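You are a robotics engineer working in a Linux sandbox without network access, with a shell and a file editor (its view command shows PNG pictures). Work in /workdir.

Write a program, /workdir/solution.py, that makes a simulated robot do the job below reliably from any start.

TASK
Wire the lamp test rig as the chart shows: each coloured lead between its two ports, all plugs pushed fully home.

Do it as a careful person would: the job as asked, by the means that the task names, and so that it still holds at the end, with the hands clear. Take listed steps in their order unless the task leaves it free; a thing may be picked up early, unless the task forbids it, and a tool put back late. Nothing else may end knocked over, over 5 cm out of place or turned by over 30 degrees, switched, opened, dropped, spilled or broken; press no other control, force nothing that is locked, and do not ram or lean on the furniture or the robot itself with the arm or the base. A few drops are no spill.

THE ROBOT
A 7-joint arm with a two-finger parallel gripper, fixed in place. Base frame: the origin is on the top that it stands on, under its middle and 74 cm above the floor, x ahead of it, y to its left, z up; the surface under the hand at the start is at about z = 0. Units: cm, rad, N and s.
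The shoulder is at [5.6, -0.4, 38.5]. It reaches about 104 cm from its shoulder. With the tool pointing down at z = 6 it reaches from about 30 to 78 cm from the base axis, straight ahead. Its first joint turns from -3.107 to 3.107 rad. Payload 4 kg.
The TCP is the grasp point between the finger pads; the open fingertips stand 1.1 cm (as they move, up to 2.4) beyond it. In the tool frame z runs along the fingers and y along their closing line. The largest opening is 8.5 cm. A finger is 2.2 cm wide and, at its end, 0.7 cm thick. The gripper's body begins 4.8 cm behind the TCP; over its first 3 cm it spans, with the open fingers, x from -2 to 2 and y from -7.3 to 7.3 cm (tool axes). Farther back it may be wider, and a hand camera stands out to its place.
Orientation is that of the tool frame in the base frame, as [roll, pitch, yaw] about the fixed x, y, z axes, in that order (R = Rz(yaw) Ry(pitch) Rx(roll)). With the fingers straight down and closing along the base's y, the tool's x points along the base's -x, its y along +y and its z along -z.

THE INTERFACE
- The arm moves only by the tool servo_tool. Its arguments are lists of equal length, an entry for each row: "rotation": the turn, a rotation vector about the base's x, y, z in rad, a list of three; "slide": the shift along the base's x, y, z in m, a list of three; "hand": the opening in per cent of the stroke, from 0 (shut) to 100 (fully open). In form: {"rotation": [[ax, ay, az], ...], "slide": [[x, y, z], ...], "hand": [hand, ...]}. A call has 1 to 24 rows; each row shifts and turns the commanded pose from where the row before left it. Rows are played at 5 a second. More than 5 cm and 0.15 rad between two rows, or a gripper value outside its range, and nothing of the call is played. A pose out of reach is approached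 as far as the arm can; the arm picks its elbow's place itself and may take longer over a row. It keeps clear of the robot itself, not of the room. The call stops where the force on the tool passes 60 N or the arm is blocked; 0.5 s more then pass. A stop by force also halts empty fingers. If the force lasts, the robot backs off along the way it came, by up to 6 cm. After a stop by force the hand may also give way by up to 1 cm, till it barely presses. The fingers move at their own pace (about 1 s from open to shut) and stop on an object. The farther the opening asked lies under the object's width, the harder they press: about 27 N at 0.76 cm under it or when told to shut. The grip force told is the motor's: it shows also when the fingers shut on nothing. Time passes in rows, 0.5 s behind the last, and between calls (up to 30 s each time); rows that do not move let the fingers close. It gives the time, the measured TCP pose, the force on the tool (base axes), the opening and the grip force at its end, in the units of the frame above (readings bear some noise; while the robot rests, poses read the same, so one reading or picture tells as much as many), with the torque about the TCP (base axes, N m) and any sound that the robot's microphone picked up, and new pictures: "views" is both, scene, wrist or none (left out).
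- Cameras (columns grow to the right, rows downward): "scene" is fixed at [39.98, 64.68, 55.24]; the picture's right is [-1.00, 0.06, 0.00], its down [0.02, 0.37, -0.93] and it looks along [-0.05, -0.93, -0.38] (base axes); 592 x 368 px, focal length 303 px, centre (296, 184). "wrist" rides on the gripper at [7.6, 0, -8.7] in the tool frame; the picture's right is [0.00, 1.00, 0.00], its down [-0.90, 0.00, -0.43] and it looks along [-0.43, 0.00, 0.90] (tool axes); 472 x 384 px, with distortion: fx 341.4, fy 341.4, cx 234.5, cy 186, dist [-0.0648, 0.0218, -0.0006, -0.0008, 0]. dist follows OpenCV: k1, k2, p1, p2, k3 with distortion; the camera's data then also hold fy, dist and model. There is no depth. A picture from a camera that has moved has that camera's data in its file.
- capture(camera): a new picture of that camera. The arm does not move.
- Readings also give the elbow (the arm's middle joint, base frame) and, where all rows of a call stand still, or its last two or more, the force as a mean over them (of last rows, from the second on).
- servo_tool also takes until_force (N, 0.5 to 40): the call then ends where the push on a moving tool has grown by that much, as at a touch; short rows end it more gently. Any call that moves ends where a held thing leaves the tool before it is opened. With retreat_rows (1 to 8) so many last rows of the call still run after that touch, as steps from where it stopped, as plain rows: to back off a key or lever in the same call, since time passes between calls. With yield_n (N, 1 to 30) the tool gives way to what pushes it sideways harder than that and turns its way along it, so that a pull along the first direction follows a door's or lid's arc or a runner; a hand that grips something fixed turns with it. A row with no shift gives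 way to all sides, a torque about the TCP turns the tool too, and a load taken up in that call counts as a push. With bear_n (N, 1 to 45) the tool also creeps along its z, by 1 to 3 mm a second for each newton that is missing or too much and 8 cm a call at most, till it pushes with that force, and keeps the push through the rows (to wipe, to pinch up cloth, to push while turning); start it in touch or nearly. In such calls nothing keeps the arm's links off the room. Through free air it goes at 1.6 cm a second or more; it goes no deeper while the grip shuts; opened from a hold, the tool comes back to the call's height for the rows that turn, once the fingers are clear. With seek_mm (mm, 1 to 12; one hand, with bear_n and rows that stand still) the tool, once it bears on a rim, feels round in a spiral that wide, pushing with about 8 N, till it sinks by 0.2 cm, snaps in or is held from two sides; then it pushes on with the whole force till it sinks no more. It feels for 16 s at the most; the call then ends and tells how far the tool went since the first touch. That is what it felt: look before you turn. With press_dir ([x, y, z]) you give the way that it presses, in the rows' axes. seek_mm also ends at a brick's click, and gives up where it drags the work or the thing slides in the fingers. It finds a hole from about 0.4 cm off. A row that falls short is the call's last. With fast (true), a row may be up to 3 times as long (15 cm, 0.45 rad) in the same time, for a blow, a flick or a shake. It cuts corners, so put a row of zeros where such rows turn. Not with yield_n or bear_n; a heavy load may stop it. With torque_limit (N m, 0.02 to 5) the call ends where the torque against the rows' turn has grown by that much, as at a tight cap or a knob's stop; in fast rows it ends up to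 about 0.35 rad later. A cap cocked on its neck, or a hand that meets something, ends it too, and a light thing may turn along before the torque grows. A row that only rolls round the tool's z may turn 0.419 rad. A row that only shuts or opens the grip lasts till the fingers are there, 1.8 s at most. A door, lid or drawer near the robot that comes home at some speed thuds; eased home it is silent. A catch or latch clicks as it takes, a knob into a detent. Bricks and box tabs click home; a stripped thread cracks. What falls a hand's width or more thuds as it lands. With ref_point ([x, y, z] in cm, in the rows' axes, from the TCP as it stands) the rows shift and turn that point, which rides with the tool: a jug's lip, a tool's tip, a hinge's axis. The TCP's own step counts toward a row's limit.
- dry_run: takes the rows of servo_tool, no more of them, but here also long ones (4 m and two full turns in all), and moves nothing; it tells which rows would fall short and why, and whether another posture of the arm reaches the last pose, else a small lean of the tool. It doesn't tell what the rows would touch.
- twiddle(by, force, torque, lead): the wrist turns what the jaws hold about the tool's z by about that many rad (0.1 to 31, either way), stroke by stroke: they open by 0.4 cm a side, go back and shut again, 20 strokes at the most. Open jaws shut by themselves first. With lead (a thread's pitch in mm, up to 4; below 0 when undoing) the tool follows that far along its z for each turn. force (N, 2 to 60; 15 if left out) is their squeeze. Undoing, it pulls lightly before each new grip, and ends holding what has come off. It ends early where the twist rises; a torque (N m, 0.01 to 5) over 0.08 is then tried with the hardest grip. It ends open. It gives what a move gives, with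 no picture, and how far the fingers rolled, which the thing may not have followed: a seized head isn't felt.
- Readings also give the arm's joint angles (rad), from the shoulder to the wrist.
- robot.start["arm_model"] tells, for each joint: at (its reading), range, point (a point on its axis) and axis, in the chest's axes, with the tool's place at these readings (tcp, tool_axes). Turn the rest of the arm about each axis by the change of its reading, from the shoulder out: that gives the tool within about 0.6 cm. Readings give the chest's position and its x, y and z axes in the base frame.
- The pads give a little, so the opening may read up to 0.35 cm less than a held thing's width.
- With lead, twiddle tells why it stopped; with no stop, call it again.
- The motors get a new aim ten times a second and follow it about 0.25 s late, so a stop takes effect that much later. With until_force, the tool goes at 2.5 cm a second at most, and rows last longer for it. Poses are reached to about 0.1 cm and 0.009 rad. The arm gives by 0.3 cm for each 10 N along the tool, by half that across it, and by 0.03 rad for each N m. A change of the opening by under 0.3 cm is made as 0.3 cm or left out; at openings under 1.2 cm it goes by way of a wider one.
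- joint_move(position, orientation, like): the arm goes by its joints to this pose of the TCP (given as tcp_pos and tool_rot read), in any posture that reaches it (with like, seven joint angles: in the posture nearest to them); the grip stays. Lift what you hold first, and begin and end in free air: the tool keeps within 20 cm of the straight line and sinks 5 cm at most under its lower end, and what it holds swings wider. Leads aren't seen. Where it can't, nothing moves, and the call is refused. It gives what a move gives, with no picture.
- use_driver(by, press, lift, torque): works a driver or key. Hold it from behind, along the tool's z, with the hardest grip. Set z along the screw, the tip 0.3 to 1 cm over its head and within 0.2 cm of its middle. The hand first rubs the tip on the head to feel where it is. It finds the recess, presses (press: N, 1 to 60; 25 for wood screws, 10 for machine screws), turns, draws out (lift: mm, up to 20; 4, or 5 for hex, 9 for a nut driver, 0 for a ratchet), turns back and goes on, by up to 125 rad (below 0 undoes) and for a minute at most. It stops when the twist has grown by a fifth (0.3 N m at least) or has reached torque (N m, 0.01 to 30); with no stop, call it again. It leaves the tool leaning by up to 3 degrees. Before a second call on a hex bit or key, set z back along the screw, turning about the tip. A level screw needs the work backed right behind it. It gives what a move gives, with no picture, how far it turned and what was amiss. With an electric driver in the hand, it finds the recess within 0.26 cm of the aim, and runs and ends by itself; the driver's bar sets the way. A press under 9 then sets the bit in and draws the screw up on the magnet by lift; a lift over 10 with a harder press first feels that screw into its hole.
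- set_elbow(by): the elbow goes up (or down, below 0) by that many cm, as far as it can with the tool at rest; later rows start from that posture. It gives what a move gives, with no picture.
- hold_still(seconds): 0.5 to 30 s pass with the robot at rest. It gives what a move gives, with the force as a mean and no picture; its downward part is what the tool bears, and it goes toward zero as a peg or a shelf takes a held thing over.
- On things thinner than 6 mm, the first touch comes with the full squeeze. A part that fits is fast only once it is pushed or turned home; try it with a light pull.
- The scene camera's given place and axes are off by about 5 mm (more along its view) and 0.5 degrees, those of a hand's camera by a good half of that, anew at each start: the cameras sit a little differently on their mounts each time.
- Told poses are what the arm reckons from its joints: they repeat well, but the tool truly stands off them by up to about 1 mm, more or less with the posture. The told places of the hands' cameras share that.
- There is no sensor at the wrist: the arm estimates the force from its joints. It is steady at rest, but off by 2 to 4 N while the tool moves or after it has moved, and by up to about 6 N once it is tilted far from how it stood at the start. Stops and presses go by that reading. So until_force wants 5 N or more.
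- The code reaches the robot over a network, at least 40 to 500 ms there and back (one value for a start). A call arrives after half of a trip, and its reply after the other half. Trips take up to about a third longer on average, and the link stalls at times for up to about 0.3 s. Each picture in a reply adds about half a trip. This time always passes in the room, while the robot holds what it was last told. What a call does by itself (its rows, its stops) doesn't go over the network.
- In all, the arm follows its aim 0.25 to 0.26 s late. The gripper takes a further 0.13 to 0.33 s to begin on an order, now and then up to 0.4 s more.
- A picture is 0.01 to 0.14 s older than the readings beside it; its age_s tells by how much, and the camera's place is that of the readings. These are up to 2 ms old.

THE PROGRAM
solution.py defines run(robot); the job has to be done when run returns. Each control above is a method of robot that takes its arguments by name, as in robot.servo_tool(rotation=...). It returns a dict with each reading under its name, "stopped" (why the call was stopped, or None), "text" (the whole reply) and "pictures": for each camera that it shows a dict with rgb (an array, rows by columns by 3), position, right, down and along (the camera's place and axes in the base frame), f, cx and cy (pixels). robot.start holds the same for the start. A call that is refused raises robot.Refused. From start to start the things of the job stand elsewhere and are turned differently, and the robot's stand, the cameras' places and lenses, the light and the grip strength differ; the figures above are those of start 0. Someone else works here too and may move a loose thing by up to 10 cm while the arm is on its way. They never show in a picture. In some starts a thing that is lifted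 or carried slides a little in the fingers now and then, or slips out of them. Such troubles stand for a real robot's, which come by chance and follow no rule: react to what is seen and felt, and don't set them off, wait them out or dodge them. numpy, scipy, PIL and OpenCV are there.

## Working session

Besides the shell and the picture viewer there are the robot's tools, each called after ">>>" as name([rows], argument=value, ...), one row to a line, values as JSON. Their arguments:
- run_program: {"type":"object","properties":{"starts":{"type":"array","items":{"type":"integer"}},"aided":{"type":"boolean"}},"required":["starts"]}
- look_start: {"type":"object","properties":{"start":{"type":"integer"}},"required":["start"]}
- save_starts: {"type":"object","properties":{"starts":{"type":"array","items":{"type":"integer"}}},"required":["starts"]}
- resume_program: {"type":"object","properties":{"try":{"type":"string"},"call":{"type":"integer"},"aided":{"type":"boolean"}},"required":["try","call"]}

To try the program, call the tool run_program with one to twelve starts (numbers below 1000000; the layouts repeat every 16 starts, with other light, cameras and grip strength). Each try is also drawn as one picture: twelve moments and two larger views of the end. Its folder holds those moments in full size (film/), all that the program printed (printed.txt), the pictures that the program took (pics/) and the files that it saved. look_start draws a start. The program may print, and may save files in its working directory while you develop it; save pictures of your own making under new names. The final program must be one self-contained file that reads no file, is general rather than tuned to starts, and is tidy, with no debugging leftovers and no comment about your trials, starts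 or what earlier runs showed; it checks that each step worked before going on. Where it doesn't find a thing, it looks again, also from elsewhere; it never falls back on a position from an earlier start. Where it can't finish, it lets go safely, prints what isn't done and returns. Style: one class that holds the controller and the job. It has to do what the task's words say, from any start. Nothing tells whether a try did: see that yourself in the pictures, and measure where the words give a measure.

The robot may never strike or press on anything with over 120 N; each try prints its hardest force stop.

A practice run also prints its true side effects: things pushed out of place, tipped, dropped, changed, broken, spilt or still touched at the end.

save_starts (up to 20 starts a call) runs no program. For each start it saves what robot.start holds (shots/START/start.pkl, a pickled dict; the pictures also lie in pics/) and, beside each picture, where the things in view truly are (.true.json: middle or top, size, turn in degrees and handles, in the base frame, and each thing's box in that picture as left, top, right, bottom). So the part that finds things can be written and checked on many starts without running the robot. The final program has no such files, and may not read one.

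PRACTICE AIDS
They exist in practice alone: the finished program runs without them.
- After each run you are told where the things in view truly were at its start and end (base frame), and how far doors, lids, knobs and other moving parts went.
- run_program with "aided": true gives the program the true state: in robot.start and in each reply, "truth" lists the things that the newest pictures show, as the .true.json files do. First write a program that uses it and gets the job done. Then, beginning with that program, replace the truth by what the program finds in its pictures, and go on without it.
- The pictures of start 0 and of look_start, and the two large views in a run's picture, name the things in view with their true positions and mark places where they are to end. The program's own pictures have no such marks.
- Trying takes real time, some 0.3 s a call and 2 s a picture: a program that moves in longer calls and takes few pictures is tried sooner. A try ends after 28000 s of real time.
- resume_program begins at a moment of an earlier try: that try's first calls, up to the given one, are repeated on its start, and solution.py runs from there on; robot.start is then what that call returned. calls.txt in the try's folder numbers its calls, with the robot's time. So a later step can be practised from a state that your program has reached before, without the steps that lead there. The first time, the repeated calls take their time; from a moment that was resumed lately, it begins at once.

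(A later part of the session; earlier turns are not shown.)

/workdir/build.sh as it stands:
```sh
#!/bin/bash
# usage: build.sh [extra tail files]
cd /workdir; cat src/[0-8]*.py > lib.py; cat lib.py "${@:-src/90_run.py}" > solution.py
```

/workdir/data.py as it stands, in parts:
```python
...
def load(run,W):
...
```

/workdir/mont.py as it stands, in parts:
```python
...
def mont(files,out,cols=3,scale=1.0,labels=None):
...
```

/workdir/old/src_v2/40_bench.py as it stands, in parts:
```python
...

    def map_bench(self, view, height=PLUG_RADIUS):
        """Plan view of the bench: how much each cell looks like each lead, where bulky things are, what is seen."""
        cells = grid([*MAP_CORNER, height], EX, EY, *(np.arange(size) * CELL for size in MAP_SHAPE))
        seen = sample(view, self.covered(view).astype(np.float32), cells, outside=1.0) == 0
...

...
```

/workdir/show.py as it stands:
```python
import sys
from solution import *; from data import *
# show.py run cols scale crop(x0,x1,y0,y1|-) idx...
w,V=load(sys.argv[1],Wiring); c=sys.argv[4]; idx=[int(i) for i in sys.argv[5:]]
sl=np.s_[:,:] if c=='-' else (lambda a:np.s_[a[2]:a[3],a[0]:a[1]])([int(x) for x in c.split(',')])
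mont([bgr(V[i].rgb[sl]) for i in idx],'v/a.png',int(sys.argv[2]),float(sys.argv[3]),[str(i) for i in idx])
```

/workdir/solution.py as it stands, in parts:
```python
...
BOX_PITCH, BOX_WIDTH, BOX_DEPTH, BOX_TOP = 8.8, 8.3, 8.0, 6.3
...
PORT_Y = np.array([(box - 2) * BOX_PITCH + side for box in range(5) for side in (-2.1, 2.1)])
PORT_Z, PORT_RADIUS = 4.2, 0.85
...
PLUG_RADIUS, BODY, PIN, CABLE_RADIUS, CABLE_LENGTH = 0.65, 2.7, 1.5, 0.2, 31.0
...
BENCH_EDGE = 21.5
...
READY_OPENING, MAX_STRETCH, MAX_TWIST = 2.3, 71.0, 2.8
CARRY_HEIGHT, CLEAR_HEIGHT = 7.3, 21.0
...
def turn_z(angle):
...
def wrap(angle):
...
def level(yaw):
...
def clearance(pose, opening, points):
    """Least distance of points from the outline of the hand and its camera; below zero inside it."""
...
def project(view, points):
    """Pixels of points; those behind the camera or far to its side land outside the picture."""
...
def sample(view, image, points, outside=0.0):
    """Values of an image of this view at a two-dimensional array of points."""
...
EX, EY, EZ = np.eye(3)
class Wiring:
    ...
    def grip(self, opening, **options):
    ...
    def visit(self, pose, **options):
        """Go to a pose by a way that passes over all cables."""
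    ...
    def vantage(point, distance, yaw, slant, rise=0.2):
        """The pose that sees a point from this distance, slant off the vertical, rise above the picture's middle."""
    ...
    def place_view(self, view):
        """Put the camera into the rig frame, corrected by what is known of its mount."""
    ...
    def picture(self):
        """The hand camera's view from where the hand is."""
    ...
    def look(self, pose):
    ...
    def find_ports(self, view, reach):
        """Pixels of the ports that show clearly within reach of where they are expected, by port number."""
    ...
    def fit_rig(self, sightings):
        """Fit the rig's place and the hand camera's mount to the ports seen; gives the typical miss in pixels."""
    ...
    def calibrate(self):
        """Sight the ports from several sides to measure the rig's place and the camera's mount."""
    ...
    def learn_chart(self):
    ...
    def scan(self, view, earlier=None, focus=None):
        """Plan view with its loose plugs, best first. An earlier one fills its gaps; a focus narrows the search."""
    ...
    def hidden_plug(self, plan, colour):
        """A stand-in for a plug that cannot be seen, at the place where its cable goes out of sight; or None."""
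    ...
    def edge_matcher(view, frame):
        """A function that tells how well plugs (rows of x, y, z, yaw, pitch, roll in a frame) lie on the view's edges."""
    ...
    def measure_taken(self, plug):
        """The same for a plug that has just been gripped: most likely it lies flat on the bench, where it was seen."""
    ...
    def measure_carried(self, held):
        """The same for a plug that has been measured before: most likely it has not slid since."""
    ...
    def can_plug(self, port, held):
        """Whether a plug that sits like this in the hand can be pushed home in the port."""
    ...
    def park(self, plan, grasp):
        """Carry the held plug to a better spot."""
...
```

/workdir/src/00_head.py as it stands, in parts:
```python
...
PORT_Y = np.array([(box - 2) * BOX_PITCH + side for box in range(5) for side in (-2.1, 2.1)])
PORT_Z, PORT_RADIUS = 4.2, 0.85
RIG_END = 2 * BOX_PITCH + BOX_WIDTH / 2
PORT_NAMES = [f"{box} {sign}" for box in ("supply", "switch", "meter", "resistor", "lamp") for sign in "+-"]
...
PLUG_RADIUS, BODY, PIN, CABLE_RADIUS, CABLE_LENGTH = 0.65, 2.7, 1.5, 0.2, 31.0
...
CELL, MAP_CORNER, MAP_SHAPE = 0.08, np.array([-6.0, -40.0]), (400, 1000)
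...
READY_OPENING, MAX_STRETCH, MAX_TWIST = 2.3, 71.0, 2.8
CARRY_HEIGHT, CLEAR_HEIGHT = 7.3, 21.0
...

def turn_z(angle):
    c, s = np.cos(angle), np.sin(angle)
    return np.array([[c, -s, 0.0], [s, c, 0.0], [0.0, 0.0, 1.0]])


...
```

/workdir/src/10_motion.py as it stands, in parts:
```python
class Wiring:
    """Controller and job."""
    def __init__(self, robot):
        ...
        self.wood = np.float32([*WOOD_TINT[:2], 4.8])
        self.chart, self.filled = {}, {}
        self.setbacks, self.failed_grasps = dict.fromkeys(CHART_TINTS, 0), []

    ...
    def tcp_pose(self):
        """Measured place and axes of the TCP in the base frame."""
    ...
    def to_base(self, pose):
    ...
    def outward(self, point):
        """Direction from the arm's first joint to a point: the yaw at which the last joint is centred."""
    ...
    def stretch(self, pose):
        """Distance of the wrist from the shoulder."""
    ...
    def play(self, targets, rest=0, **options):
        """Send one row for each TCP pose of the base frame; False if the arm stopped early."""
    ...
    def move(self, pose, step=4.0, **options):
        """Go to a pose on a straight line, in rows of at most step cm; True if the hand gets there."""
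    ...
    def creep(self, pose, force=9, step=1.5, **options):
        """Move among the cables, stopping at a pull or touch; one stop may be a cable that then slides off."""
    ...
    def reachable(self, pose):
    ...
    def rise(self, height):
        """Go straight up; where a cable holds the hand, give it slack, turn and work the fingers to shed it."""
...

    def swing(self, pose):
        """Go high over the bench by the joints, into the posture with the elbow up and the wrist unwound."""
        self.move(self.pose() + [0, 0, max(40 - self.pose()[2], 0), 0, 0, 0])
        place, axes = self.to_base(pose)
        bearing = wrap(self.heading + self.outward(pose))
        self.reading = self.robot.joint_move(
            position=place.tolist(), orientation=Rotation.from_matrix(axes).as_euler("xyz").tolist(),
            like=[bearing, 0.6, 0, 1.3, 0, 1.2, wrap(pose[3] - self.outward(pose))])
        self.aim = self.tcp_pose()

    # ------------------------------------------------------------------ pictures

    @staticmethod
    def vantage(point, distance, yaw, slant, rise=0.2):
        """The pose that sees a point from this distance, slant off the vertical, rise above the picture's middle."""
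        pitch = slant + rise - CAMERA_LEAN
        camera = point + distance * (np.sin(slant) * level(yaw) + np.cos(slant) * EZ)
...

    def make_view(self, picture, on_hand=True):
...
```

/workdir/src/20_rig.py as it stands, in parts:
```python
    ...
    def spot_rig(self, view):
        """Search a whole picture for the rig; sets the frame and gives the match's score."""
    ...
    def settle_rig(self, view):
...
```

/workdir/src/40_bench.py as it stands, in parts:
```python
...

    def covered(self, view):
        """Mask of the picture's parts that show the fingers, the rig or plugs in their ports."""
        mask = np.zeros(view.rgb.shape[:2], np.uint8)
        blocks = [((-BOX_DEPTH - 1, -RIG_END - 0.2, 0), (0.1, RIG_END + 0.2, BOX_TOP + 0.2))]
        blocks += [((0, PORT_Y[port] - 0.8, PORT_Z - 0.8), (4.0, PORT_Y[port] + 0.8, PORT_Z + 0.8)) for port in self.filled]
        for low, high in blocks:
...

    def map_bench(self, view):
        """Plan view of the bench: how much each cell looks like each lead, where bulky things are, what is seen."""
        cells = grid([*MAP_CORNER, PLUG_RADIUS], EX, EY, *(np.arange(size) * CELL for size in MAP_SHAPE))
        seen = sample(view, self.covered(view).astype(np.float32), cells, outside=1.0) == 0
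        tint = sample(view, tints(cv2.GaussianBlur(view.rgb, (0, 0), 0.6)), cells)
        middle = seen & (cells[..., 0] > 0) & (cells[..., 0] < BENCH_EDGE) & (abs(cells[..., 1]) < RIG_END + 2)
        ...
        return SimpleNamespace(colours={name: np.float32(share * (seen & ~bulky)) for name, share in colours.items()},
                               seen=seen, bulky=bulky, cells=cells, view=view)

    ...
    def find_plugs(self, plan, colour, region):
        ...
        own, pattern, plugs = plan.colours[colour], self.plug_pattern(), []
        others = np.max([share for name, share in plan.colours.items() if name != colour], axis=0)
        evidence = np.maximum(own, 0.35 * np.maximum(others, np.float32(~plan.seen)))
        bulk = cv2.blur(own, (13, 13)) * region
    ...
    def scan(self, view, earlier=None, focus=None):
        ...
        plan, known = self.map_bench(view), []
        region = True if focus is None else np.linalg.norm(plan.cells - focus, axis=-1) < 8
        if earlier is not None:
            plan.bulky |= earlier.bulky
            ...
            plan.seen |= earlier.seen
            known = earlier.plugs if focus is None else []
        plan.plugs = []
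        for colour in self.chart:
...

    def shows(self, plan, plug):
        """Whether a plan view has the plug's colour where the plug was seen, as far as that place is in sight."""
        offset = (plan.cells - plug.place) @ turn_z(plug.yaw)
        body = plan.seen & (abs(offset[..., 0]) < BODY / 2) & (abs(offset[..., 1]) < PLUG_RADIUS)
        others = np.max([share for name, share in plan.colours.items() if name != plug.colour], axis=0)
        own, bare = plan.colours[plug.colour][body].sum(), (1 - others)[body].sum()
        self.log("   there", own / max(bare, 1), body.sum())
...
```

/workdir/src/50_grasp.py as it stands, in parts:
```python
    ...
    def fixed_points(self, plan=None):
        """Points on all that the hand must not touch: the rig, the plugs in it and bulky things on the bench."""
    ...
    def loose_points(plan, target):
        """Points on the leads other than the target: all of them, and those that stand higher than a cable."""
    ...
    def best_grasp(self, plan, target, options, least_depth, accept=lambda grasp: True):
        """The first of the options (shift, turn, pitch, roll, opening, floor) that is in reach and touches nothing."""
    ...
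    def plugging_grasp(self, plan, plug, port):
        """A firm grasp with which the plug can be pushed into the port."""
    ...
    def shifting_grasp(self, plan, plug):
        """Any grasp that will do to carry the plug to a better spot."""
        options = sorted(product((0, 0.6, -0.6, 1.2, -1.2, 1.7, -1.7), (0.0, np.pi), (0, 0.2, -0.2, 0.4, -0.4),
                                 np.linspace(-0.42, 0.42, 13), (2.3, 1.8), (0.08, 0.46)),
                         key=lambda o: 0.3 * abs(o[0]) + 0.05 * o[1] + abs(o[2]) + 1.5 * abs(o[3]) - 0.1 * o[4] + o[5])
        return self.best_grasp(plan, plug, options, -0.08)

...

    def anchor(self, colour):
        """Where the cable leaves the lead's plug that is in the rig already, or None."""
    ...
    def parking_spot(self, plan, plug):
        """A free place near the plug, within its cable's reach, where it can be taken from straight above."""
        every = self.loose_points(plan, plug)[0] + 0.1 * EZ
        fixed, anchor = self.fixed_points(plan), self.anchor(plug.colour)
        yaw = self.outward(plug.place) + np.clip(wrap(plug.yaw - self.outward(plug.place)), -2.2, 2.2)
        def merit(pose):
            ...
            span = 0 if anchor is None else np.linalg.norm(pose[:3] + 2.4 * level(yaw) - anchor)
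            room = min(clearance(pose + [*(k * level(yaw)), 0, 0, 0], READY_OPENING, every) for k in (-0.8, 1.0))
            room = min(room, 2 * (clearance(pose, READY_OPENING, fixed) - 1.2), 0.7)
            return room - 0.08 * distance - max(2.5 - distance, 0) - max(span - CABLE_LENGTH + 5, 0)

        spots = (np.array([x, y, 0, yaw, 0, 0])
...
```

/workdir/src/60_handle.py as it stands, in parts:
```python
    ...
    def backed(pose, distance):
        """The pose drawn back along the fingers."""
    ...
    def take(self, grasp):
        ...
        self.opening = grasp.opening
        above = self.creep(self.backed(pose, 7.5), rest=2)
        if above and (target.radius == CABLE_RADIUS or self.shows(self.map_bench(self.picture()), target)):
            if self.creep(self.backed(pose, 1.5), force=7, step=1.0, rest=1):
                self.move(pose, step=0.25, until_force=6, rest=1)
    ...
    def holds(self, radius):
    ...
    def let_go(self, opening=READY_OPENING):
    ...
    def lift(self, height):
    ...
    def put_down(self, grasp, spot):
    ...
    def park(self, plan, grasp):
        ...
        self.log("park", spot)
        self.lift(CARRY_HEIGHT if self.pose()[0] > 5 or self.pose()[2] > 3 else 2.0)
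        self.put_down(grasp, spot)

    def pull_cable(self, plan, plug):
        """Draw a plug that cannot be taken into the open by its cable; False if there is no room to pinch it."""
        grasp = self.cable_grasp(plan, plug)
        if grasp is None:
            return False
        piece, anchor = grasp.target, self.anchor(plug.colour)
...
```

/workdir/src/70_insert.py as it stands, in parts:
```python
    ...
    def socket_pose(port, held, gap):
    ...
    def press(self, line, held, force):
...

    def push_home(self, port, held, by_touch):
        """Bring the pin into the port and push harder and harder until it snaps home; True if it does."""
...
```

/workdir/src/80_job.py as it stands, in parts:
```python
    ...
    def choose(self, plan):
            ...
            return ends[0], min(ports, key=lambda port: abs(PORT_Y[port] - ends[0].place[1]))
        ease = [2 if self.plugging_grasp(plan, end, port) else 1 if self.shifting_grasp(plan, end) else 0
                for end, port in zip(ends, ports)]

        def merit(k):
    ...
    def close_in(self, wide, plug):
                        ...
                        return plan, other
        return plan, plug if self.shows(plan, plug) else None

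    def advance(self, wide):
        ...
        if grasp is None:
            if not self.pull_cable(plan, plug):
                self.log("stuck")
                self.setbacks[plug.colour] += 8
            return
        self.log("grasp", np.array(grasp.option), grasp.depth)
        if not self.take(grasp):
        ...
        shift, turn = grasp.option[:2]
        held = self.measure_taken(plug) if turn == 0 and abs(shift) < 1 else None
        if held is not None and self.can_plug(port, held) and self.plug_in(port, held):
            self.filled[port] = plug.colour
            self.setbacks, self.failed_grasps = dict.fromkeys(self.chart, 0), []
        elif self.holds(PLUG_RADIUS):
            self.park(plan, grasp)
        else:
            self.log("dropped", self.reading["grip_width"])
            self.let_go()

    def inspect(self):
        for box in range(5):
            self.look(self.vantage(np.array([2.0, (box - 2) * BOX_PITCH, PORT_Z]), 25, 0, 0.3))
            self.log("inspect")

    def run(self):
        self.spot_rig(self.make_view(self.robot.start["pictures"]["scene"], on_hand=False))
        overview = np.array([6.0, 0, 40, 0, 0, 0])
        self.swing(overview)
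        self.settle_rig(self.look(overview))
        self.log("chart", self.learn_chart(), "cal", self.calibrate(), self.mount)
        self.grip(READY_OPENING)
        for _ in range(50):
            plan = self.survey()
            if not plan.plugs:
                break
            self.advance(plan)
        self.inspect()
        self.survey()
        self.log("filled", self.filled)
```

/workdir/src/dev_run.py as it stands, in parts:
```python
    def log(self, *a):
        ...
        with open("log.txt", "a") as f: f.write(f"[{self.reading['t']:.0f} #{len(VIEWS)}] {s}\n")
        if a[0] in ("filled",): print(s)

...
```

```bash
cd /workdir && python - <<'E'
p='src/10_motion.py'; s=open(p).read()
i=s.index('    def swing'); j=s.index('    # ------------------------------------------------------------------ pictures')
s=s[:i]+'''    def swing(self, pose):
        """Go high over the bench by the joints, into the posture with the elbow up and the wrist unwound."""
        self.move(self.pose() + [0, 0, max(40 - self.pose()[2], 0), 0, 0, 0])
        place, axes = self.to_base(pose)
        posture = [wrap(self.heading + self.outward(pose)), 0.6, 0, 1.3, 0, 1.2, wrap(pose[3] - self.outward(pose))]
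        for _ in range(2):
            try:
                self.reading = self.robot.joint_move(
                    position=place.tolist(), orientation=Rotation.from_matrix(axes).as_euler("xyz").tolist(), like=posture)
                break
            except self.robot.Refused:
                self.log("swing refused")
                self.move(pose)
        self.aim = self.tcp_pose()

'''+s[j:]
open(p,'w').write(s)

p='src/40_bench.py'; s=open(p).read()
s=s.replace('''        seen = sample(view, self.covered(view).astype(np.float32), cells, outside=1.0) == 0
''','''        covered = sample(view, self.covered(view).astype(np.float32), cells, outside=2.0)
        seen, framed = covered == 0, cv2.erode(np.uint8(covered <= 1), np.ones((51, 51)), borderValue=0) > 0
''')
s=s.replace("seen=seen, bulky=bulky, cells=cells, view=view)","seen=seen, framed=framed, bulky=bulky, cells=cells, view=view)")
s=s.replace('''        region = True if focus is None else np.linalg.norm(plan.cells - focus, axis=-1) < 8
''','''        region = plan.framed & (focus is None or np.linalg.norm(plan.cells - focus, axis=-1) < 8)
''')
s=s.replace('''            known = earlier.plugs if focus is None else []
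''','''            known = [plug for plug in earlier.plugs if focus is None or np.linalg.norm(plug.place - focus) > 3]
''')
open(p,'w').write(s)

p='src/50_grasp.py'; s=open(p).read()
s=s.replace("return self.best_grasp(plan, plug, options, -0.08)","return self.best_grasp(plan, plug, options, 0.15)")
s=s.replace("np.linspace(-0.42, 0.42, 13), (2.3, 1.8), (0.08, 0.46))","np.linspace(-0.28, 0.28, 9), (2.3, 1.8), (0.08, 0.46))")
s=s.replace("(0, 0.2, -0.2, 0.4, -0.4),","(0, 0.15, -0.15, 0.3, -0.3),")
s=s.replace('''    def anchor(self''','''    def rolling_pose(self, plan, plug):
        """Where the shut fingertips can rest on a plug to roll it away from the rig, or None."""
        fixed = self.fixed_points(plan)
        for ahead, pitch in product(np.arange(-0.7, 0.8, 0.2), (0.0, 0.1, 0.2, 0.3)):
            pose = np.array([*(plug.place + ahead * EX + (PLUG_RADIUS - ahead * pitch) * EZ), 0, pitch, 0])
            if pose[0] < BENCH_EDGE - 7 and clearance(pose, 0.0, fixed) > 0.3 and self.reachable(pose):
                return pose
        return None

    def anchor(self''')
s=s.replace('''        every = self.loose_points(plan, plug)[0] + 0.1 * EZ
''','''        every, high = (points + EZ for points in self.loose_points(plan, plug))
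''')
s=s.replace('''            room = min(clearance(pose + [*(k * level(yaw)), 0, 0, 0], READY_OPENING, every) for k in (-0.8, 1.0))
            room = min(room, 2 * (clearance(pose, READY_OPENING, fixed) - 1.2), 0.7)
            return room - 0.08 * distance - max(2.5 - distance, 0) - max(span - CABLE_LENGTH + 5, 0)
''','''            room = sum(weight * min(clearance(pose + [*(k * level(yaw)), 0, 0, 0], 1.0, points), 0.7)
                       for k in (-0.8, 1.0) for weight, points in ((0.4, every), (1.0, high)))
            return (room - 2 * max(1.5 - clearance(pose, READY_OPENING, fixed), 0) - 0.08 * distance
                    - max(2.5 - distance, 0) - max(span - CABLE_LENGTH + 5, 0))
''')
open(p,'w').write(s)

p='src/60_handle.py'; s=open(p).read()
s=s.replace('''        self.lift(CARRY_HEIGHT if self.pose()[0] > 5 or self.pose()[2] > 3 else 2.0)
        self.put_down(grasp, spot)
''','''        self.lift(CARRY_HEIGHT if self.pose()[0] > 5 or self.pose()[2] > 3 else 2.0)
        if self.holds(PLUG_RADIUS):
            self.put_down(grasp, spot)
        else:
            self.log("fell")
            self.failed_grasps.append(grasp.pose)
            self.let_go()
''')
s+='''
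    def roll_out(self, plan, plug):
        """Roll a plug away from the rig under the shut fingertips; False if there is no room for that."""
        pose = self.rolling_pose(plan, plug)
        if pose is None:
            return False
        self.log("roll", pose)
        self.opening = 0.0
        if self.creep(self.backed(pose, 7.0)) and self.creep(self.backed(pose, 0.8), force=7, step=1.0, rest=1):
            self.move(pose, step=0.2, until_force=5)
            self.move(self.pose() + [2 * (plug.place[0] - pose[0] + 1.1), 0, 0, 0, 0, 0], step=0.2, bear_n=6)
            self.log("rolled", self.pose(), self.reading["force"])
        self.lift(CARRY_HEIGHT)
        return True
'''
open(p,'w').write(s)
p='src/80_job.py'; s=open(p).read()
s=s.replace("if not self.pull_cable(plan, plug):","if not (self.pull_cable(plan, plug) or self.roll_out(plan, plug)):")
s=s.replace('''        ease = [2 if self.plugging_grasp(plan, end, port) else 1 if self.shifting_grasp(plan, end) else 0
                for end, port in zip(ends, ports)]
''','''        ease = [2 if self.plugging_grasp(plan, end, port) else 1 if self.shifting_grasp(plan, end)
                else 0 if self.rolling_pose(plan, end) is not None else -1 for end, port in zip(ends, ports)]
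''')
open(p,'w').write(s)
E
./build.sh src/dev_run.py
cat > t_insp.py <<'E'
from solution import *; from data import *
import sys
Wiring.log=lambda s,*a:None
ims=[]
for run in sys.argv[1:]:
    w,V=load(run,Wiring)
    idx=[int(l.split()[1][1:-1]) for l in open(f'runs/{run}/log.txt') if 'inspect' in l][-5:]
    for i in idx[::2]: ims.append(bgr(V[i].rgb[:300]))
    print(run,idx)
mont(ims,'v/a.png',3,1.2)
E
python t_insp.py 022_start5 022_start14 022_start3
```

```text
022_start5 [264, 265, 266, 267, 268]
022_start14 [292, 293, 294, 295, 296]
022_start3 [85, 86, 87, 88, 89]
```

View /workdir/v/a.png

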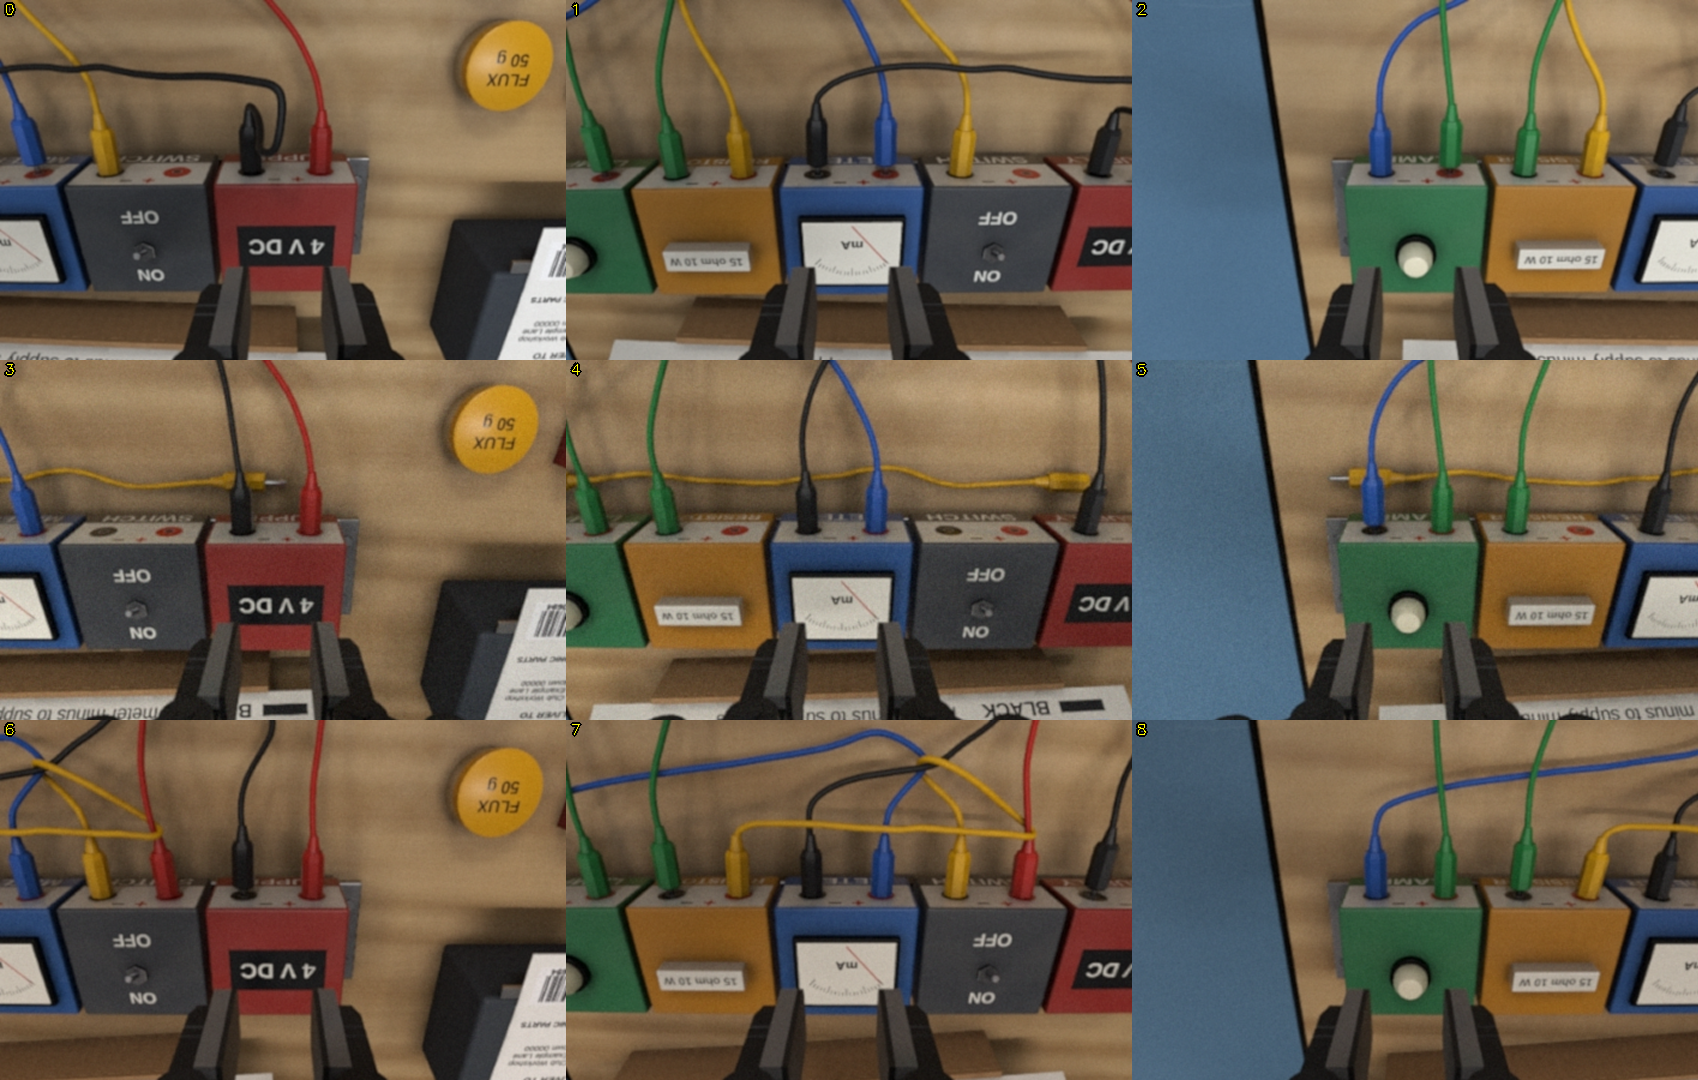

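```bash
cd /workdir && cat > t_insp.py <<'E'
from solution import *; from data import *
import sys
Wiring.log=lambda s,*a:None
for run in sys.argv[1:]:
    w,V=load(run,Wiring)
    idx=[int(l.split()[1][1:-1]) for l in open(f'runs/{run}/log.txt') if 'inspect' in l][-5:]
    tr={}
    for i in idx:
        T=V[i].truth; T=T['things'] if isinstance(T,dict) else T
        for t in T:
            if 'banana' in t['name']:
                p=turn_z(-w.heading)@(np.array(t['centre'])-w.origin)
                if p[2]>3.5: tr[int(np.argmin(abs(PORT_Y-p[1])))]=p[0]-1.15
    gaps=np.arange(-0.4,1.5,0.05); S=np.zeros((10,len(gaps))); N=np.zeros(10)
    for b,i in enumerate(idx):
        m=w.edge_matcher(V[i],np.zeros(6))
        for port in range(10):
            if abs(PORT_Y[port]-(b-2)*BOX_PITCH)<7:
                P=np.array([[g+BODY/2,PORT_Y[port]+dy,PORT_Z,0,0,r] for g in gaps for dy in (-.05,0,.05) for r in (-.3,-.1,.1,.3)])
                S[port]+=m(P).reshape(len(gaps),-1).max(1); N[port]+=1
    S/=N[:,None]
    print(run)
    print('  true',' '.join(f'{tr.get(p,9):5.2f}' for p in range(10)))
    print('  est ',' '.join(f'{gaps[s.argmax()]:5.2f}' for s in S))
    print('  max ',' '.join(f'{s.max():5.2f}' for s in S))
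    print('  marg',' '.join(f'{s.max()-np.median(s):5.2f}' for s in S))
    print('  h-p ',' '.join(f'{s[abs(gaps)<.16].max()-s[gaps>.3].max():5.2f}' for s in S))
E
python t_insp.py 022_start5 022_start14 022_start3 022_start10 022_start11
```

```text
022_start5
  true -0.11 -0.01  9.00 -0.11  0.59  0.59 -0.12 -0.12  0.38 -0.12
  est   0.15  0.20  0.80  0.10  0.80  0.80  0.10  0.10  0.55  0.10
  max   2.26  2.28  1.45  2.39  2.41  2.55  2.29  2.44  2.38  2.47
  marg  0.45  0.39  0.22  0.55  0.54  0.60  0.48  0.57  0.55  0.52
  h-p   0.39  0.11 -0.03  0.48 -0.52 -0.56  0.39  0.48 -0.46  0.46
022_start14
  true  0.01  0.01  9.00  9.00  0.01  0.01  9.00  0.01  0.01  0.51
  est   0.05  0.05  0.55  0.50  0.10  0.05  0.80  0.10 -0.00  0.60
  max   2.32  2.39  2.01  1.97  2.31  2.34  1.86  2.31  2.19  2.67
  marg  0.50  0.48  0.30  0.33  0.28  0.37  0.25  0.32  0.28  0.57
  h-p   0.37  0.42 -0.28 -0.16  0.19  0.27 -0.21  0.26  0.19 -0.56
022_start3
  true -0.21  0.35 -0.21 -0.21 -0.21 -0.21 -0.14  0.35 -0.21 -0.21
  est  -0.00  0.65 -0.00  0.10  0.15  0.10  0.15  0.60  0.10  0.10
  max   2.14  2.58  2.01  2.40  2.36  2.30  2.12  2.38  2.10  2.29
  marg  0.43  0.66  0.20  0.34  0.36  0.36  0.35  0.54  0.45  0.44
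  h-p   0.31 -0.51  0.06  0.11  0.25  0.20  0.27 -0.51  0.41  0.38
022_start10
  true -0.14 -0.15  0.34 -0.17 -0.18 -0.18 -0.19 -0.20 -0.21 -0.02
  est   0.10  0.10  0.65  0.05  0.10  0.10  0.10  0.05  0.05  0.30
  max   2.77  2.70  2.78  2.79  2.64  2.76  2.65  2.72  2.51  2.78
  marg  0.70  0.72  0.77  0.77  0.62  0.76  0.67  0.74  0.64  0.67
  h-p   0.61  0.67 -0.71  0.64  0.51  0.66  0.50  0.65  0.60 -0.46
022_start11
  true  0.01  0.00 -0.00  0.49 -0.01 -0.01 -0.02 -0.02 -0.03  0.57
  est   0.10  0.15  0.10  0.65  0.10  0.15  0.10  0.10  0.10  0.75
  max   2.15  2.31  2.15  2.35  2.21  2.41  2.35  2.35  2.22  2.49
  marg  0.55  0.65  0.56  0.57  0.52  0.68  0.63  0.61  0.58  0.66
  h-p   0.45  0.50  0.46 -0.47  0.47  0.57  0.47  0.54  0.50 -0.61
```

```bash
cd /workdir && python - <<'E'
p='src/40_bench.py'; s=open(p).read()
s=s.replace('''    def covered(self, view):
        """Mask of the picture's parts that show the fingers, the rig or plugs in their ports."""''','''    def covered(self, view, ports):
        """Mask of the picture's parts that show the fingers, the rig or the plugs in these ports."""''')
s=s.replace("PORT_Z + 0.8)) for port in self.filled]","PORT_Z + 0.8)) for port in ports]")
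s=s.replace("def map_bench(self, view):","def map_bench(self, view, height=PLUG_RADIUS):").replace("[*MAP_CORNER, PLUG_RADIUS]","[*MAP_CORNER, height]")
s=s.replace("self.covered(view).astype(np.float32)","np.float32(self.covered(view, self.filled if height < PORT_Z else ()))")
s=s.replace('''    def shows(self, plan, plug):
        """Whether a plan view has the plug's colour where the plug was seen, as far as that place is in sight."""
        offset = (plan.cells - plug.place) @ turn_z(plug.yaw)
''','''    def shows(self, plan, colour, place, yaw):
        """Whether a plan view has a plug's colour at its place, as far as that place is in sight."""
        offset = (plan.cells - place) @ turn_z(yaw)
''')
s=s.replace("if name != plug.colour], axis=0)\n        own, bare = plan.colours[plug.colour][body]","if name != colour], axis=0)\n        own, bare = plan.colours[colour][body]")
open(p,'w').write(s)
p='src/60_handle.py'; s=open(p).read()
s=s.replace('''        above = self.creep(self.backed(pose, 7.5), rest=2)
        if above and (target.radius == CABLE_RADIUS or self.shows(self.map_bench(self.picture()), target)):
''','''        ready = self.creep(self.backed(pose, 7.5), rest=2)
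        if ready and target.radius == PLUG_RADIUS:
            ready = self.shows(self.map_bench(self.picture()), target.colour, target.place, target.yaw)
        if ready:
''')
open(p,'w').write(s)

p='src/70_insert.py'; s=open(p).read()
i=s.index('    def push_home')
s=s[:i]+'''    def push_home(self, port, held):
        """Push harder and harder until the plug snaps home; True if it does."""
        line, self.heard = self.socket_pose(port, held, 0.0), ""
        self.trace = []  # log
        for force in (6, 8, 11, 14, 17, 20, 22, 24, 26, 28, 30):
            felt = self.press(line, held, force)
            depth = line[0] - self.pose()[0]
            self.trace.append(f"{force}:{felt:.0f}/{depth:.2f}")  # log
            if "snap" in self.heard or felt > 24 or depth > PIN + 0.3 or (force >= 11 and depth < 0.4):
                break
        home = "snap" in self.heard
        if home:
            self.press(line, held, 18)
        self.log(" ".join(self.trace), self.pose() - line, self.reading["force"])
        self.press(line, held, 0)
        self.log("HOME" if home else "MISS", self.pose() - line, self.reading["force"])
        return home

    def leave_port(self):
        self.grip(READY_OPENING)
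        self.move(self.pose() + [0.8, 0, 0, 0, 0, 0], step=0.4, until_force=9)
        self.let_go()

    def plug_in(self, port, held):
        """Carry the held plug to its port, push it home and let go; False if it is not home."""
        front = self.socket_pose(port, held, 2.0)
        if not (self.lift(CARRY_HEIGHT) and self.creep([*front[:2], CARRY_HEIGHT, *front[3:]], step=1.0)):
            return False
        self.creep(front, step=0.8, rest=2)
        for attempt in range(3):
            held = self.measure_carried(held)
            if held is None or not self.can_plug(port, held):
                return False
            self.creep(self.socket_pose(port, held, 0.6), step=0.5, rest=2)
            self.move(self.socket_pose(port, held, -0.3), step=0.15, until_force=6, rest=2)
            if attempt:
                held = self.feel_for_hole(port, held)
            if self.push_home(port, held):
                self.leave_port()
                return True
            self.move(self.socket_pose(port, held, 2.0), step=0.3, until_force=30, rest=2)
        return False

    def reseat(self, port, gap):
        """Grip a plug that stands out of its port by gap and push it home."""
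        held = np.array([-0.4, 0, 0.45, 0, -0.04, 0])
        pose = self.socket_pose(port, held, gap - PIN)
        self.log("reseat", port, gap)
        self.opening = READY_OPENING
        if self.visit(self.backed(pose, 1.8), rest=1):
            self.move(pose, step=0.25, until_force=6, rest=1)
        if self.pose()[2] < pose[2] + 0.4:
            self.grip(0.0)
            if self.holds(PLUG_RADIUS):
                self.push_home(port, held + [0, 0, pose[2] - self.pose()[2], 0, 0, 0])
        self.leave_port()

    def inspect(self, ports):
        """Look at the plugs in these ports: how far each stands out. Those that are not there are struck off."""
        gaps = np.arange(-0.3, 1.5, 0.03)
        scores, votes = {port: 0 for port in ports}, {port: [] for port in ports}
        for y in BOX_PITCH * np.arange(-2, 3):
            near = [port for port in ports if abs(PORT_Y[port] - y) < 0.8 * BOX_PITCH]
            if not near:
                continue
            view = self.look(self.vantage(np.array([2.0, y, PORT_Z]), 25, 0, 0.3))
            self.log("inspect")
            match, plan = self.edge_matcher(view, np.zeros(6)), self.map_bench(view, PORT_Z)
            for port in near:
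                plugs = np.array(list(product(gaps + PORT_RIM + BODY / 2, PORT_Y[port] + np.array([-0.05, 0, 0.05]),
                                              [PORT_Z], [0], [0], (-0.3, -0.1, 0.1, 0.3))))
                scores[port] += match(plugs).reshape(len(gaps), -1).max(axis=1)
                votes[port].append(self.shows(plan, self.filled[port], [2.0, PORT_Y[port], PORT_Z], 0.0))
        for port in ports:
            if not any(votes[port]):
                self.log("absent", port)
                del self.filled[port]
        self.log("gaps", {port: round(float(gaps[np.argmax(scores[port])]), 2) for port in ports})
        return {port: gaps[np.argmax(scores[port])] for port in ports if port in self.filled}
'''
open(p,'w').write(s)
p='src/00_head.py'; s=open(p).read()
s=s.replace("PORT_Z, PORT_RADIUS = 4.2, 0.85","PORT_Z, PORT_RADIUS, PORT_RIM = 4.2, 0.85, 0.1")
open(p,'w').write(s)
p='src/80_job.py'; s=open(p).read()
s=s.replace("self.shows(plan, plug)","self.shows(plan, plug.colour, plug.place, plug.yaw)")
i=s.index('    def inspect'); j=s.index('    def run')
s=s[:i]+s[j:]
open(p,'w').write(s)
E
./build.sh src/dev_run.py
cat > t_insp2.py <<'E'
from solution import *; from data import *
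import sys
for run in sys.argv[1:]:
    w,V=load(run,Wiring); out=[]
    Wiring.log=lambda s,*a:out.append(round(float(a[1]),2)) if 'there' in a[0] else print(*a) if a[0]!='inspect' else None
    idx=[int(l.split()[1][1:-1]) for l in open(f'runs/{run}/log.txt') if 'inspect' in l][-5:]
    w.filled={p:c for c,ps in w.chart.items() for p in ps}; it=iter(idx); w.look=lambda pose:V[next(it)]
    print(run); w.inspect(range(10)); print(out)
E
python t_insp2.py 022_start5 022_start14 022_start3 022_start10 022_start11
```

```text
022_start5
absent 2
gaps {0: 0.06, 1: 0.09, 2: 0.69, 3: -0.03, 4: 0.69, 5: 0.69, 6: -0.0, 7: 0.03, 8: 0.45, 9: -0.03}
[0.89, 0.9, 0.0, 0.88, 0.0, 0.91, 0.96, 0.9, 0.96, 0.86, 0.91, 0.93, 0.89, 0.88, 0.99, 0.88, 0.99, 0.87]
022_start14
absent 2
absent 3
absent 6
gaps {0: -0.06, 1: -0.03, 2: 0.45, 3: 0.39, 4: -0.0, 5: -0.03, 6: 0.69, 7: 0.03, 8: -0.12, 9: 0.48}
[0.89, 0.79, 0.0, 0.8, 0.0, 0.18, 0.9, 0.22, 0.88, 0.81, 0.22, 0.8, 0.2, 0.91, 0.91, 0.93, 0.88, 0.98]
022_start3
gaps {0: -0.09, 1: 0.57, 2: -0.12, 3: -0.0, 4: 0.06, 5: -0.03, 6: 0.03, 7: 0.51, 8: -0.0, 9: -0.03}
[0.87, 0.96, 0.8, 0.95, 0.79, 0.91, 0.89, 0.9, 0.88, 0.81, 0.9, 0.85, 0.84, 0.99, 0.87, 0.99, 0.85, 0.88]
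022_start10
gaps {0: -0.03, 1: -0.0, 2: 0.54, 3: -0.03, 4: -0.0, 5: -0.0, 6: -0.03, 7: -0.06, 8: -0.03, 9: 0.21}
[0.88, 0.85, 0.97, 0.86, 0.98, 0.89, 0.89, 0.9, 0.89, 0.83, 0.9, 0.87, 0.89, 0.86, 0.87, 0.88, 0.86, 0.93]
022_start11
gaps {0: 0.03, 1: 0.06, 2: -0.0, 3: 0.57, 4: 0.03, 5: 0.03, 6: -0.0, 7: 0.03, 8: -0.0, 9: 0.66}
[0.89, 0.85, 0.9, 0.86, 0.89, 1.0, 0.9, 1.0, 0.89, 0.8, 0.91, 0.88, 0.9, 0.88, 0.89, 0.9, 0.88, 0.97]
```

```bash
cd /workdir && python - <<'E'
p='src/80_job.py'; s=open(p).read()
i=s.index('        held = self.measure_taken(plug) if')
s=s[:i]+'''        held = self.measure_taken(plug) if turn == 0 and abs(shift) < 1 else None
        if held is None or not self.can_plug(port, held):
            self.park(plan, grasp)
        elif self.plug_in(port, held):
            self.filled[port] = plug.colour
        elif self.holds(PLUG_RADIUS):
            self.park(plan, grasp)
        else:  # The plug has left the fingers, and may be hanging in its port.
            self.log("dropped", self.pose(), self.reading["grip_width"])
            self.let_go()
            self.filled[port] = plug.colour
            self.secure([port])
        if port in self.filled:
            self.setbacks, self.failed_grasps = dict.fromkeys(self.chart, 0), []

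    def draw_out(self, plan):
        """Pull a plug that is out of sight into the open; False if no cable offers a hold."""
        for colour in sorted(self.chart, key=self.setbacks.get):
            plug = self.hidden_plug(plan, colour) if self.open_ports(colour) else None
            if plug is not None:
                self.log("hidden", colour, plug.place, plug.yaw)
                self.setbacks[colour] += 1
                spot = plug.place + 5 * level(plug.yaw)
                if self.pull_cable(self.scan(self.look(self.vantage(spot, 26, self.outward(spot), 0.0)), plan, spot), plug):
                    return True
        return False

    def secure(self, ports):
        """Check the plugs in these ports, and push home any that stand out."""
        for pushes in range(4):
            gaps = self.inspect([port for port in ports if port in self.filled])
            self.proud = [port for port, gap in gaps.items() if gap > MAX_GAP]
            if pushes == 3 or not self.proud:
                break
            for port in self.proud:
                self.reseat(port, gaps[port])

    def wire(self):
        """Plug in whatever lies loose until all ports are filled and checked, or nothing more can be done."""
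        self.grip(READY_OPENING)
        for _ in range(MAX_STEPS):
            plan, count = self.survey(), len(self.filled)
            if plan.plugs:
                self.advance(plan)
                continue
            self.secure(list(self.filled))
            if len(self.filled) == len(PORT_Y) or (len(self.filled) == count and not self.draw_out(plan)):
                return
        self.secure(list(self.filled))

    def withdraw(self):
        """Lay down whatever is still held, and take the hand clear."""
        if self.opening == 0 and self.holds(PLUG_RADIUS):
            self.creep(self.pose() * [1, 1, 0, 1, 1, 1] + [0, 0, 0.4, 0, 0, 0], force=7, step=1.0)
            self.let_go()
        self.rise(CLEAR_HEIGHT + 6)

    def report(self):
        faults = [f"the {colour} lead is not in {PORT_NAMES[port]}" for colour in self.chart for port in self.open_ports(colour)]
        faults += [f"the plug in {PORT_NAMES[port]} is not fully home" for port in self.proud]
        if self.chart and not faults:
            print("Done: all leads are wired as the chart shows, and all plugs are home.")
        else:
            print("Not done:", "; ".join(faults) or "no lead is wired")

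    def run(self):
        try:
            if not self.find_rig():
                print("The rig was not found.")
            elif not self.learn_chart():
                print("The chart could not be read.")
            elif not any(self.calibrate() for _ in range(2)):
                print("The ports could not be measured.")
            else:
                self.wire()
        except self.robot.Refused as refusal:
            print("The arm refused a move:", refusal)
        self.withdraw()
        self.log("filled", self.filled)
        self.report()
'''
s=s.replace('''                self.setbacks[plug.colour] += 8
''','''                self.setbacks[plug.colour] += 8
                self.failed_grasps = []
''')
open(p,'w').write(s)
p='src/20_rig.py'; s=open(p).read()
s+='''
    def views_around(self):
        """The scene camera's view, then those of the hand camera from a high circle round the arm."""
        bearing = self.outward(self.pose())
        yield self.make_view(self.robot.start["pictures"]["scene"], on_hand=False)
        for yaw in bearing + np.array([0, 0.7, -0.7, 1.4, -1.4, 2.1, -2.1]):
            if abs(yaw) < MAX_TWIST:
                self.origin, self.heading = np.zeros(3), 0.0
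                self.swing(self.vantage(self.shoulder * [1, 1, 0] + 46 * level(yaw), 56, yaw, 0.0))
                yield self.picture()

    def find_rig(self):
        """Set the frame to the rig and confirm it from straight above; False if the rig is nowhere to be seen."""
        overview = np.array([6.0, 0, 40, 0, 0, 0])
        for view in self.views_around():
            score = self.spot_rig(view)
            self.log("spot", score)
            if score > 0.45 and self.reachable(overview):
                self.swing(overview)
                score = self.settle_rig(self.look(overview))
                self.log("settle", score)
                if score > 0.6:
                    return True
        return False
'''
open(p,'w').write(s)
p='src/10_motion.py'; s=open(p).read()
s=s.replace("self.chart, self.filled = {}, {}","self.chart, self.filled, self.proud = {}, {}, []")
open(p,'w').write(s)
p='src/00_head.py'; s=open(p).read()
s=s.replace('''

def turn_z''','''
# The job.
MAX_STEPS, MAX_GAP = 70, 0.13


def turn_z''',1)
open(p,'w').write(s)
E
sed -i 's/if a\[0\] in ("filled",): print(s)/pass/' src/dev_run.py
cat > t_x.py <<'E'
from solution import *; from data import *
import glob
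Wiring.log=lambda s,*a:None
S=[]
for k in range(0,48,1):
    st=pickle.load(open(f'shots/{k}/start.pkl','rb')); w=Wiring(SimpleNamespace(start=st))
    S.append((w.spot_rig(w.make_view(st['pictures']['scene'],on_hand=False)),w.stretch(np.array([6.0,0,40,0,0,0]))))
print(np.array(S).T)
S=[]
for f in sorted(glob.glob('runs/02[12]_*/data.pkl')):
    w,V=load(f.split('/')[1],Wiring)
    if len(V)>3: S.append(w.settle_rig(V[2]))
print(np.array(S))
E
./build.sh src/dev_run.py; python t_x.py
cat > src/dev_pull.py <<'E'

_push = Wiring.push_home
class Stop(Exception): pass
def _test(self, port, held):
    ok = _push(self, port, held)
    line = self.socket_pose(port, held, 0.0)
    for top in (6, 8, 10, 12, 14, 16, 19):
        self.heard = ""
        f = self.press(line, held, -top); d = line[0] - self.pose()[0]
        self.play([self.aim], rest=8)
        self.press(line, held, 0)
        print(top, round(f, 1), round(d, 2), "rest", round(line[0] - self.pose()[0], 2), self.heard, self.held_truth(held)[:30])
    raise Stop
Wiring.push_home = _test
_run = run
def run(robot):
    try: _run(robot)
    except Stop: pass
E
./build.sh src/dev_run.py src/dev_pull.py
```

```text
[[ 0.81  0.85  0.83  0.85  0.79  0.79  0.8   0.79  0.64  0.84  0.79  0.82  0.8   0.73  0.86  0.86  0.76  0.83  0.77  0.78  0.82  0.83  0.8   0.79  0.86  0.81  0.83  0.86  0.82
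   0.78  0.82  0.75  0.83  0.87  0.78  0.74  0.83  0.75  0.81  0.81  0.59  0.83  0.71  0.51  0.84  0.73  0.8   0.64]
 [62.27 66.36 62.24 66.15 62.59 62.93 66.09 65.94 66.23 65.13 65.46 66.3  58.27 63.05 65.27 66.39 61.54 65.83 61.53 66.4  63.19 62.07 66.34 65.07 66.06 64.91 65.92 65.07 57.71
  62.42 66.2  66.24 61.59 66.15 61.91 65.92 62.65 61.47 66.48 65.37 66.73 64.9  66.18 65.25 58.13 62.14 66.01 66.02]]
[0.78 0.84 0.85 0.84 0.85 0.83 0.84 0.85 0.84 0.86 0.85]
```

>>> run_program(starts=[6], aided=true)

```text
start 6: the program ran to its end; ended at 46 s after 46 calls; force stops 0; side effects: none; picture: runs/023_start6/film.png
truly, at the start (base frame, cm): red test lead middle [16.4, 60.0, 0.3]; red banana plug middle [29.2, 47.1, 0.7], turned 57.0 degrees; red banana plug middle [3.5, 72.8, 0.7], turned 51.0 degrees; yellow test lead middle [13.3, 52.9, 0.3]; yellow banana plug middle [25.7, 39.7, 0.7], turned -127.0 degrees; yellow banana plug middle [0.8, 66.1, 0.7], turned 10.0 degrees; green test lead middle [24.2, 63.9, 0.3]; green banana plug middle [37.0, 51.0, 0.7], turned 22.0 degrees; green banana plug middle [11.4, 76.8, 0.7], turned -7.0 degrees; blue test lead middle [15.2, 55.7, 0.3]; blue banana plug middle [27.6, 42.5, 0.7], turned -126.0 degrees; blue banana plug middle [2.8, 69.0, 0.7], turned -127.0 degrees; black test lead middle [23.3, 59.3, 0.3]; black banana plug middle [36.1, 46.4, 0.7], turned 22.0 degrees; black banana plug middle [10.5, 72.2, 0.7], turned -7.0 degrees; wiring chart middle [-5.9, 37.9, 15.4], turned 135.0 degrees
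truly, at the end (base frame, cm): red test lead middle [16.4, 60.0, 0.3]; red banana plug middle [29.2, 47.1, 0.7], turned 57.0 degrees; red banana plug middle [3.5, 72.8, 0.7], turned 51.0 degrees; yellow test lead middle [13.3, 52.9, 0.3]; yellow banana plug middle [25.7, 39.7, 0.7], turned -127.0 degrees; yellow banana plug middle [0.8, 66.1, 0.7], turned 10.0 degrees; green test lead middle [24.2, 63.9, 0.3]; green banana plug middle [37.0, 51.0, 0.7], turned 22.0 degrees; green banana plug middle [11.4, 76.8, 0.7], turned -7.0 degrees; blue test lead middle [15.2, 55.7, 0.3]; blue banana plug middle [27.6, 42.5, 0.7], turned -126.0 degrees; blue banana plug middle [2.8, 69.0, 0.7], turned -127.0 degrees; black test lead middle [23.3, 59.3, 0.3]; black banana plug middle [36.1, 46.4, 0.7], turned 22.0 degrees; black banana plug middle [10.5, 72.2, 0.7], turned -7.0 degrees; wiring chart middle [-5.9, 37.9, 15.4], turned 135.0 degrees
The ports could not be measured.
Not done: the red lead is not in supply +; the red lead is not in switch +; the black lead is not in supply -; the black lead is not in meter -; the yellow lead is not in switch -; the yellow lead is not in resistor +; the blue lead is not in meter +; the blue lead is not in lamp -; the green lead is not in resistor -; the green lead is not in lamp +
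```

```bash
cd /workdir && cat runs/023_start6/log.txt; cat > t_x.py <<'E'
from solution import *; from data import *
Wiring.log=lambda s,*a:None
w,V=load('023_start6',Wiring); print(len(V))
S=[]
for v in V[-6:]:
    f=w.find_ports(w.place_view(v),1.0); S+=[(v,p,x) for p,x in f.items()]; print(list(f),np.round([np.linalg.norm(project(v,[0,PORT_Y[p],PORT_Z])-x) for p,x in f.items()],1))
print(w.fit_rig(S),len(S),w.mount)
for r in ('022_start3','022_start5','022_start10','022_start11','022_start14'): print([l for l in open(f'runs/{r}/log.txt') if 'chart' in l])
E
python t_x.py; python show.py 023_start6 3 1.0 - 4 5 6 7 8 9
```

```text
[0 #1] spot 0.80
[2 #1] swing refused
[6 #1] swing refused
[9 #2] settle 0.60
[10 #2] swing refused
[13 #2]    STOP stopped in row 6: the arm was blocked (forearm on something outside); the commanded pose i [-13.55  36.57  42.89   2.13  -0.19   0.02] [-0.1, -1.4, 0.9]
[13 #2] swing refused
[15 #2]    STOP stopped in row 2: the arm was blocked (upper arm on something outside); the commanded pose [-14.01  36.5   43.11   2.15  -0.21   0.03] [-0.4, -0.9, 1.0]
[16 #3] spot 0.66
[18 #3] swing refused
[20 #3] swing refused
[22 #4] settle 0.64
[45 #17] filled {}
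18
[] []
[] []
[] []
[] []
[] []
[] []
nan 0 [0. 0. 0. 0. 0. 0.]
['[43 #9] chart True cal True [ 0.26 -0.12  0.25  0.   -0.    0.  ]\n']
['[35 #9] chart True cal True [-0.07 -0.14  0.3  -0.   -0.    0.  ]\n']
['[34 #9] chart True cal True [-0.02 -0.03  0.07 -0.    0.   -0.  ]\n']
['[30 #9] chart True cal True [-0.01  0.19  0.01  0.   -0.   -0.  ]\n']
['[39 #9] chart True cal True [ 0.22 -0.03 -0.14 -0.    0.    0.  ]\n']
numpy/_core/fromnumeric.py:3860: RuntimeWarning: Mean of empty slice.
  return _methods._mean(a, axis=axis, dtype=dtype,
numpy/_core/_methods.py:144: RuntimeWarning: invalid value encountered in scalar divide
  ret = ret.dtype.type(ret / rcount)
```

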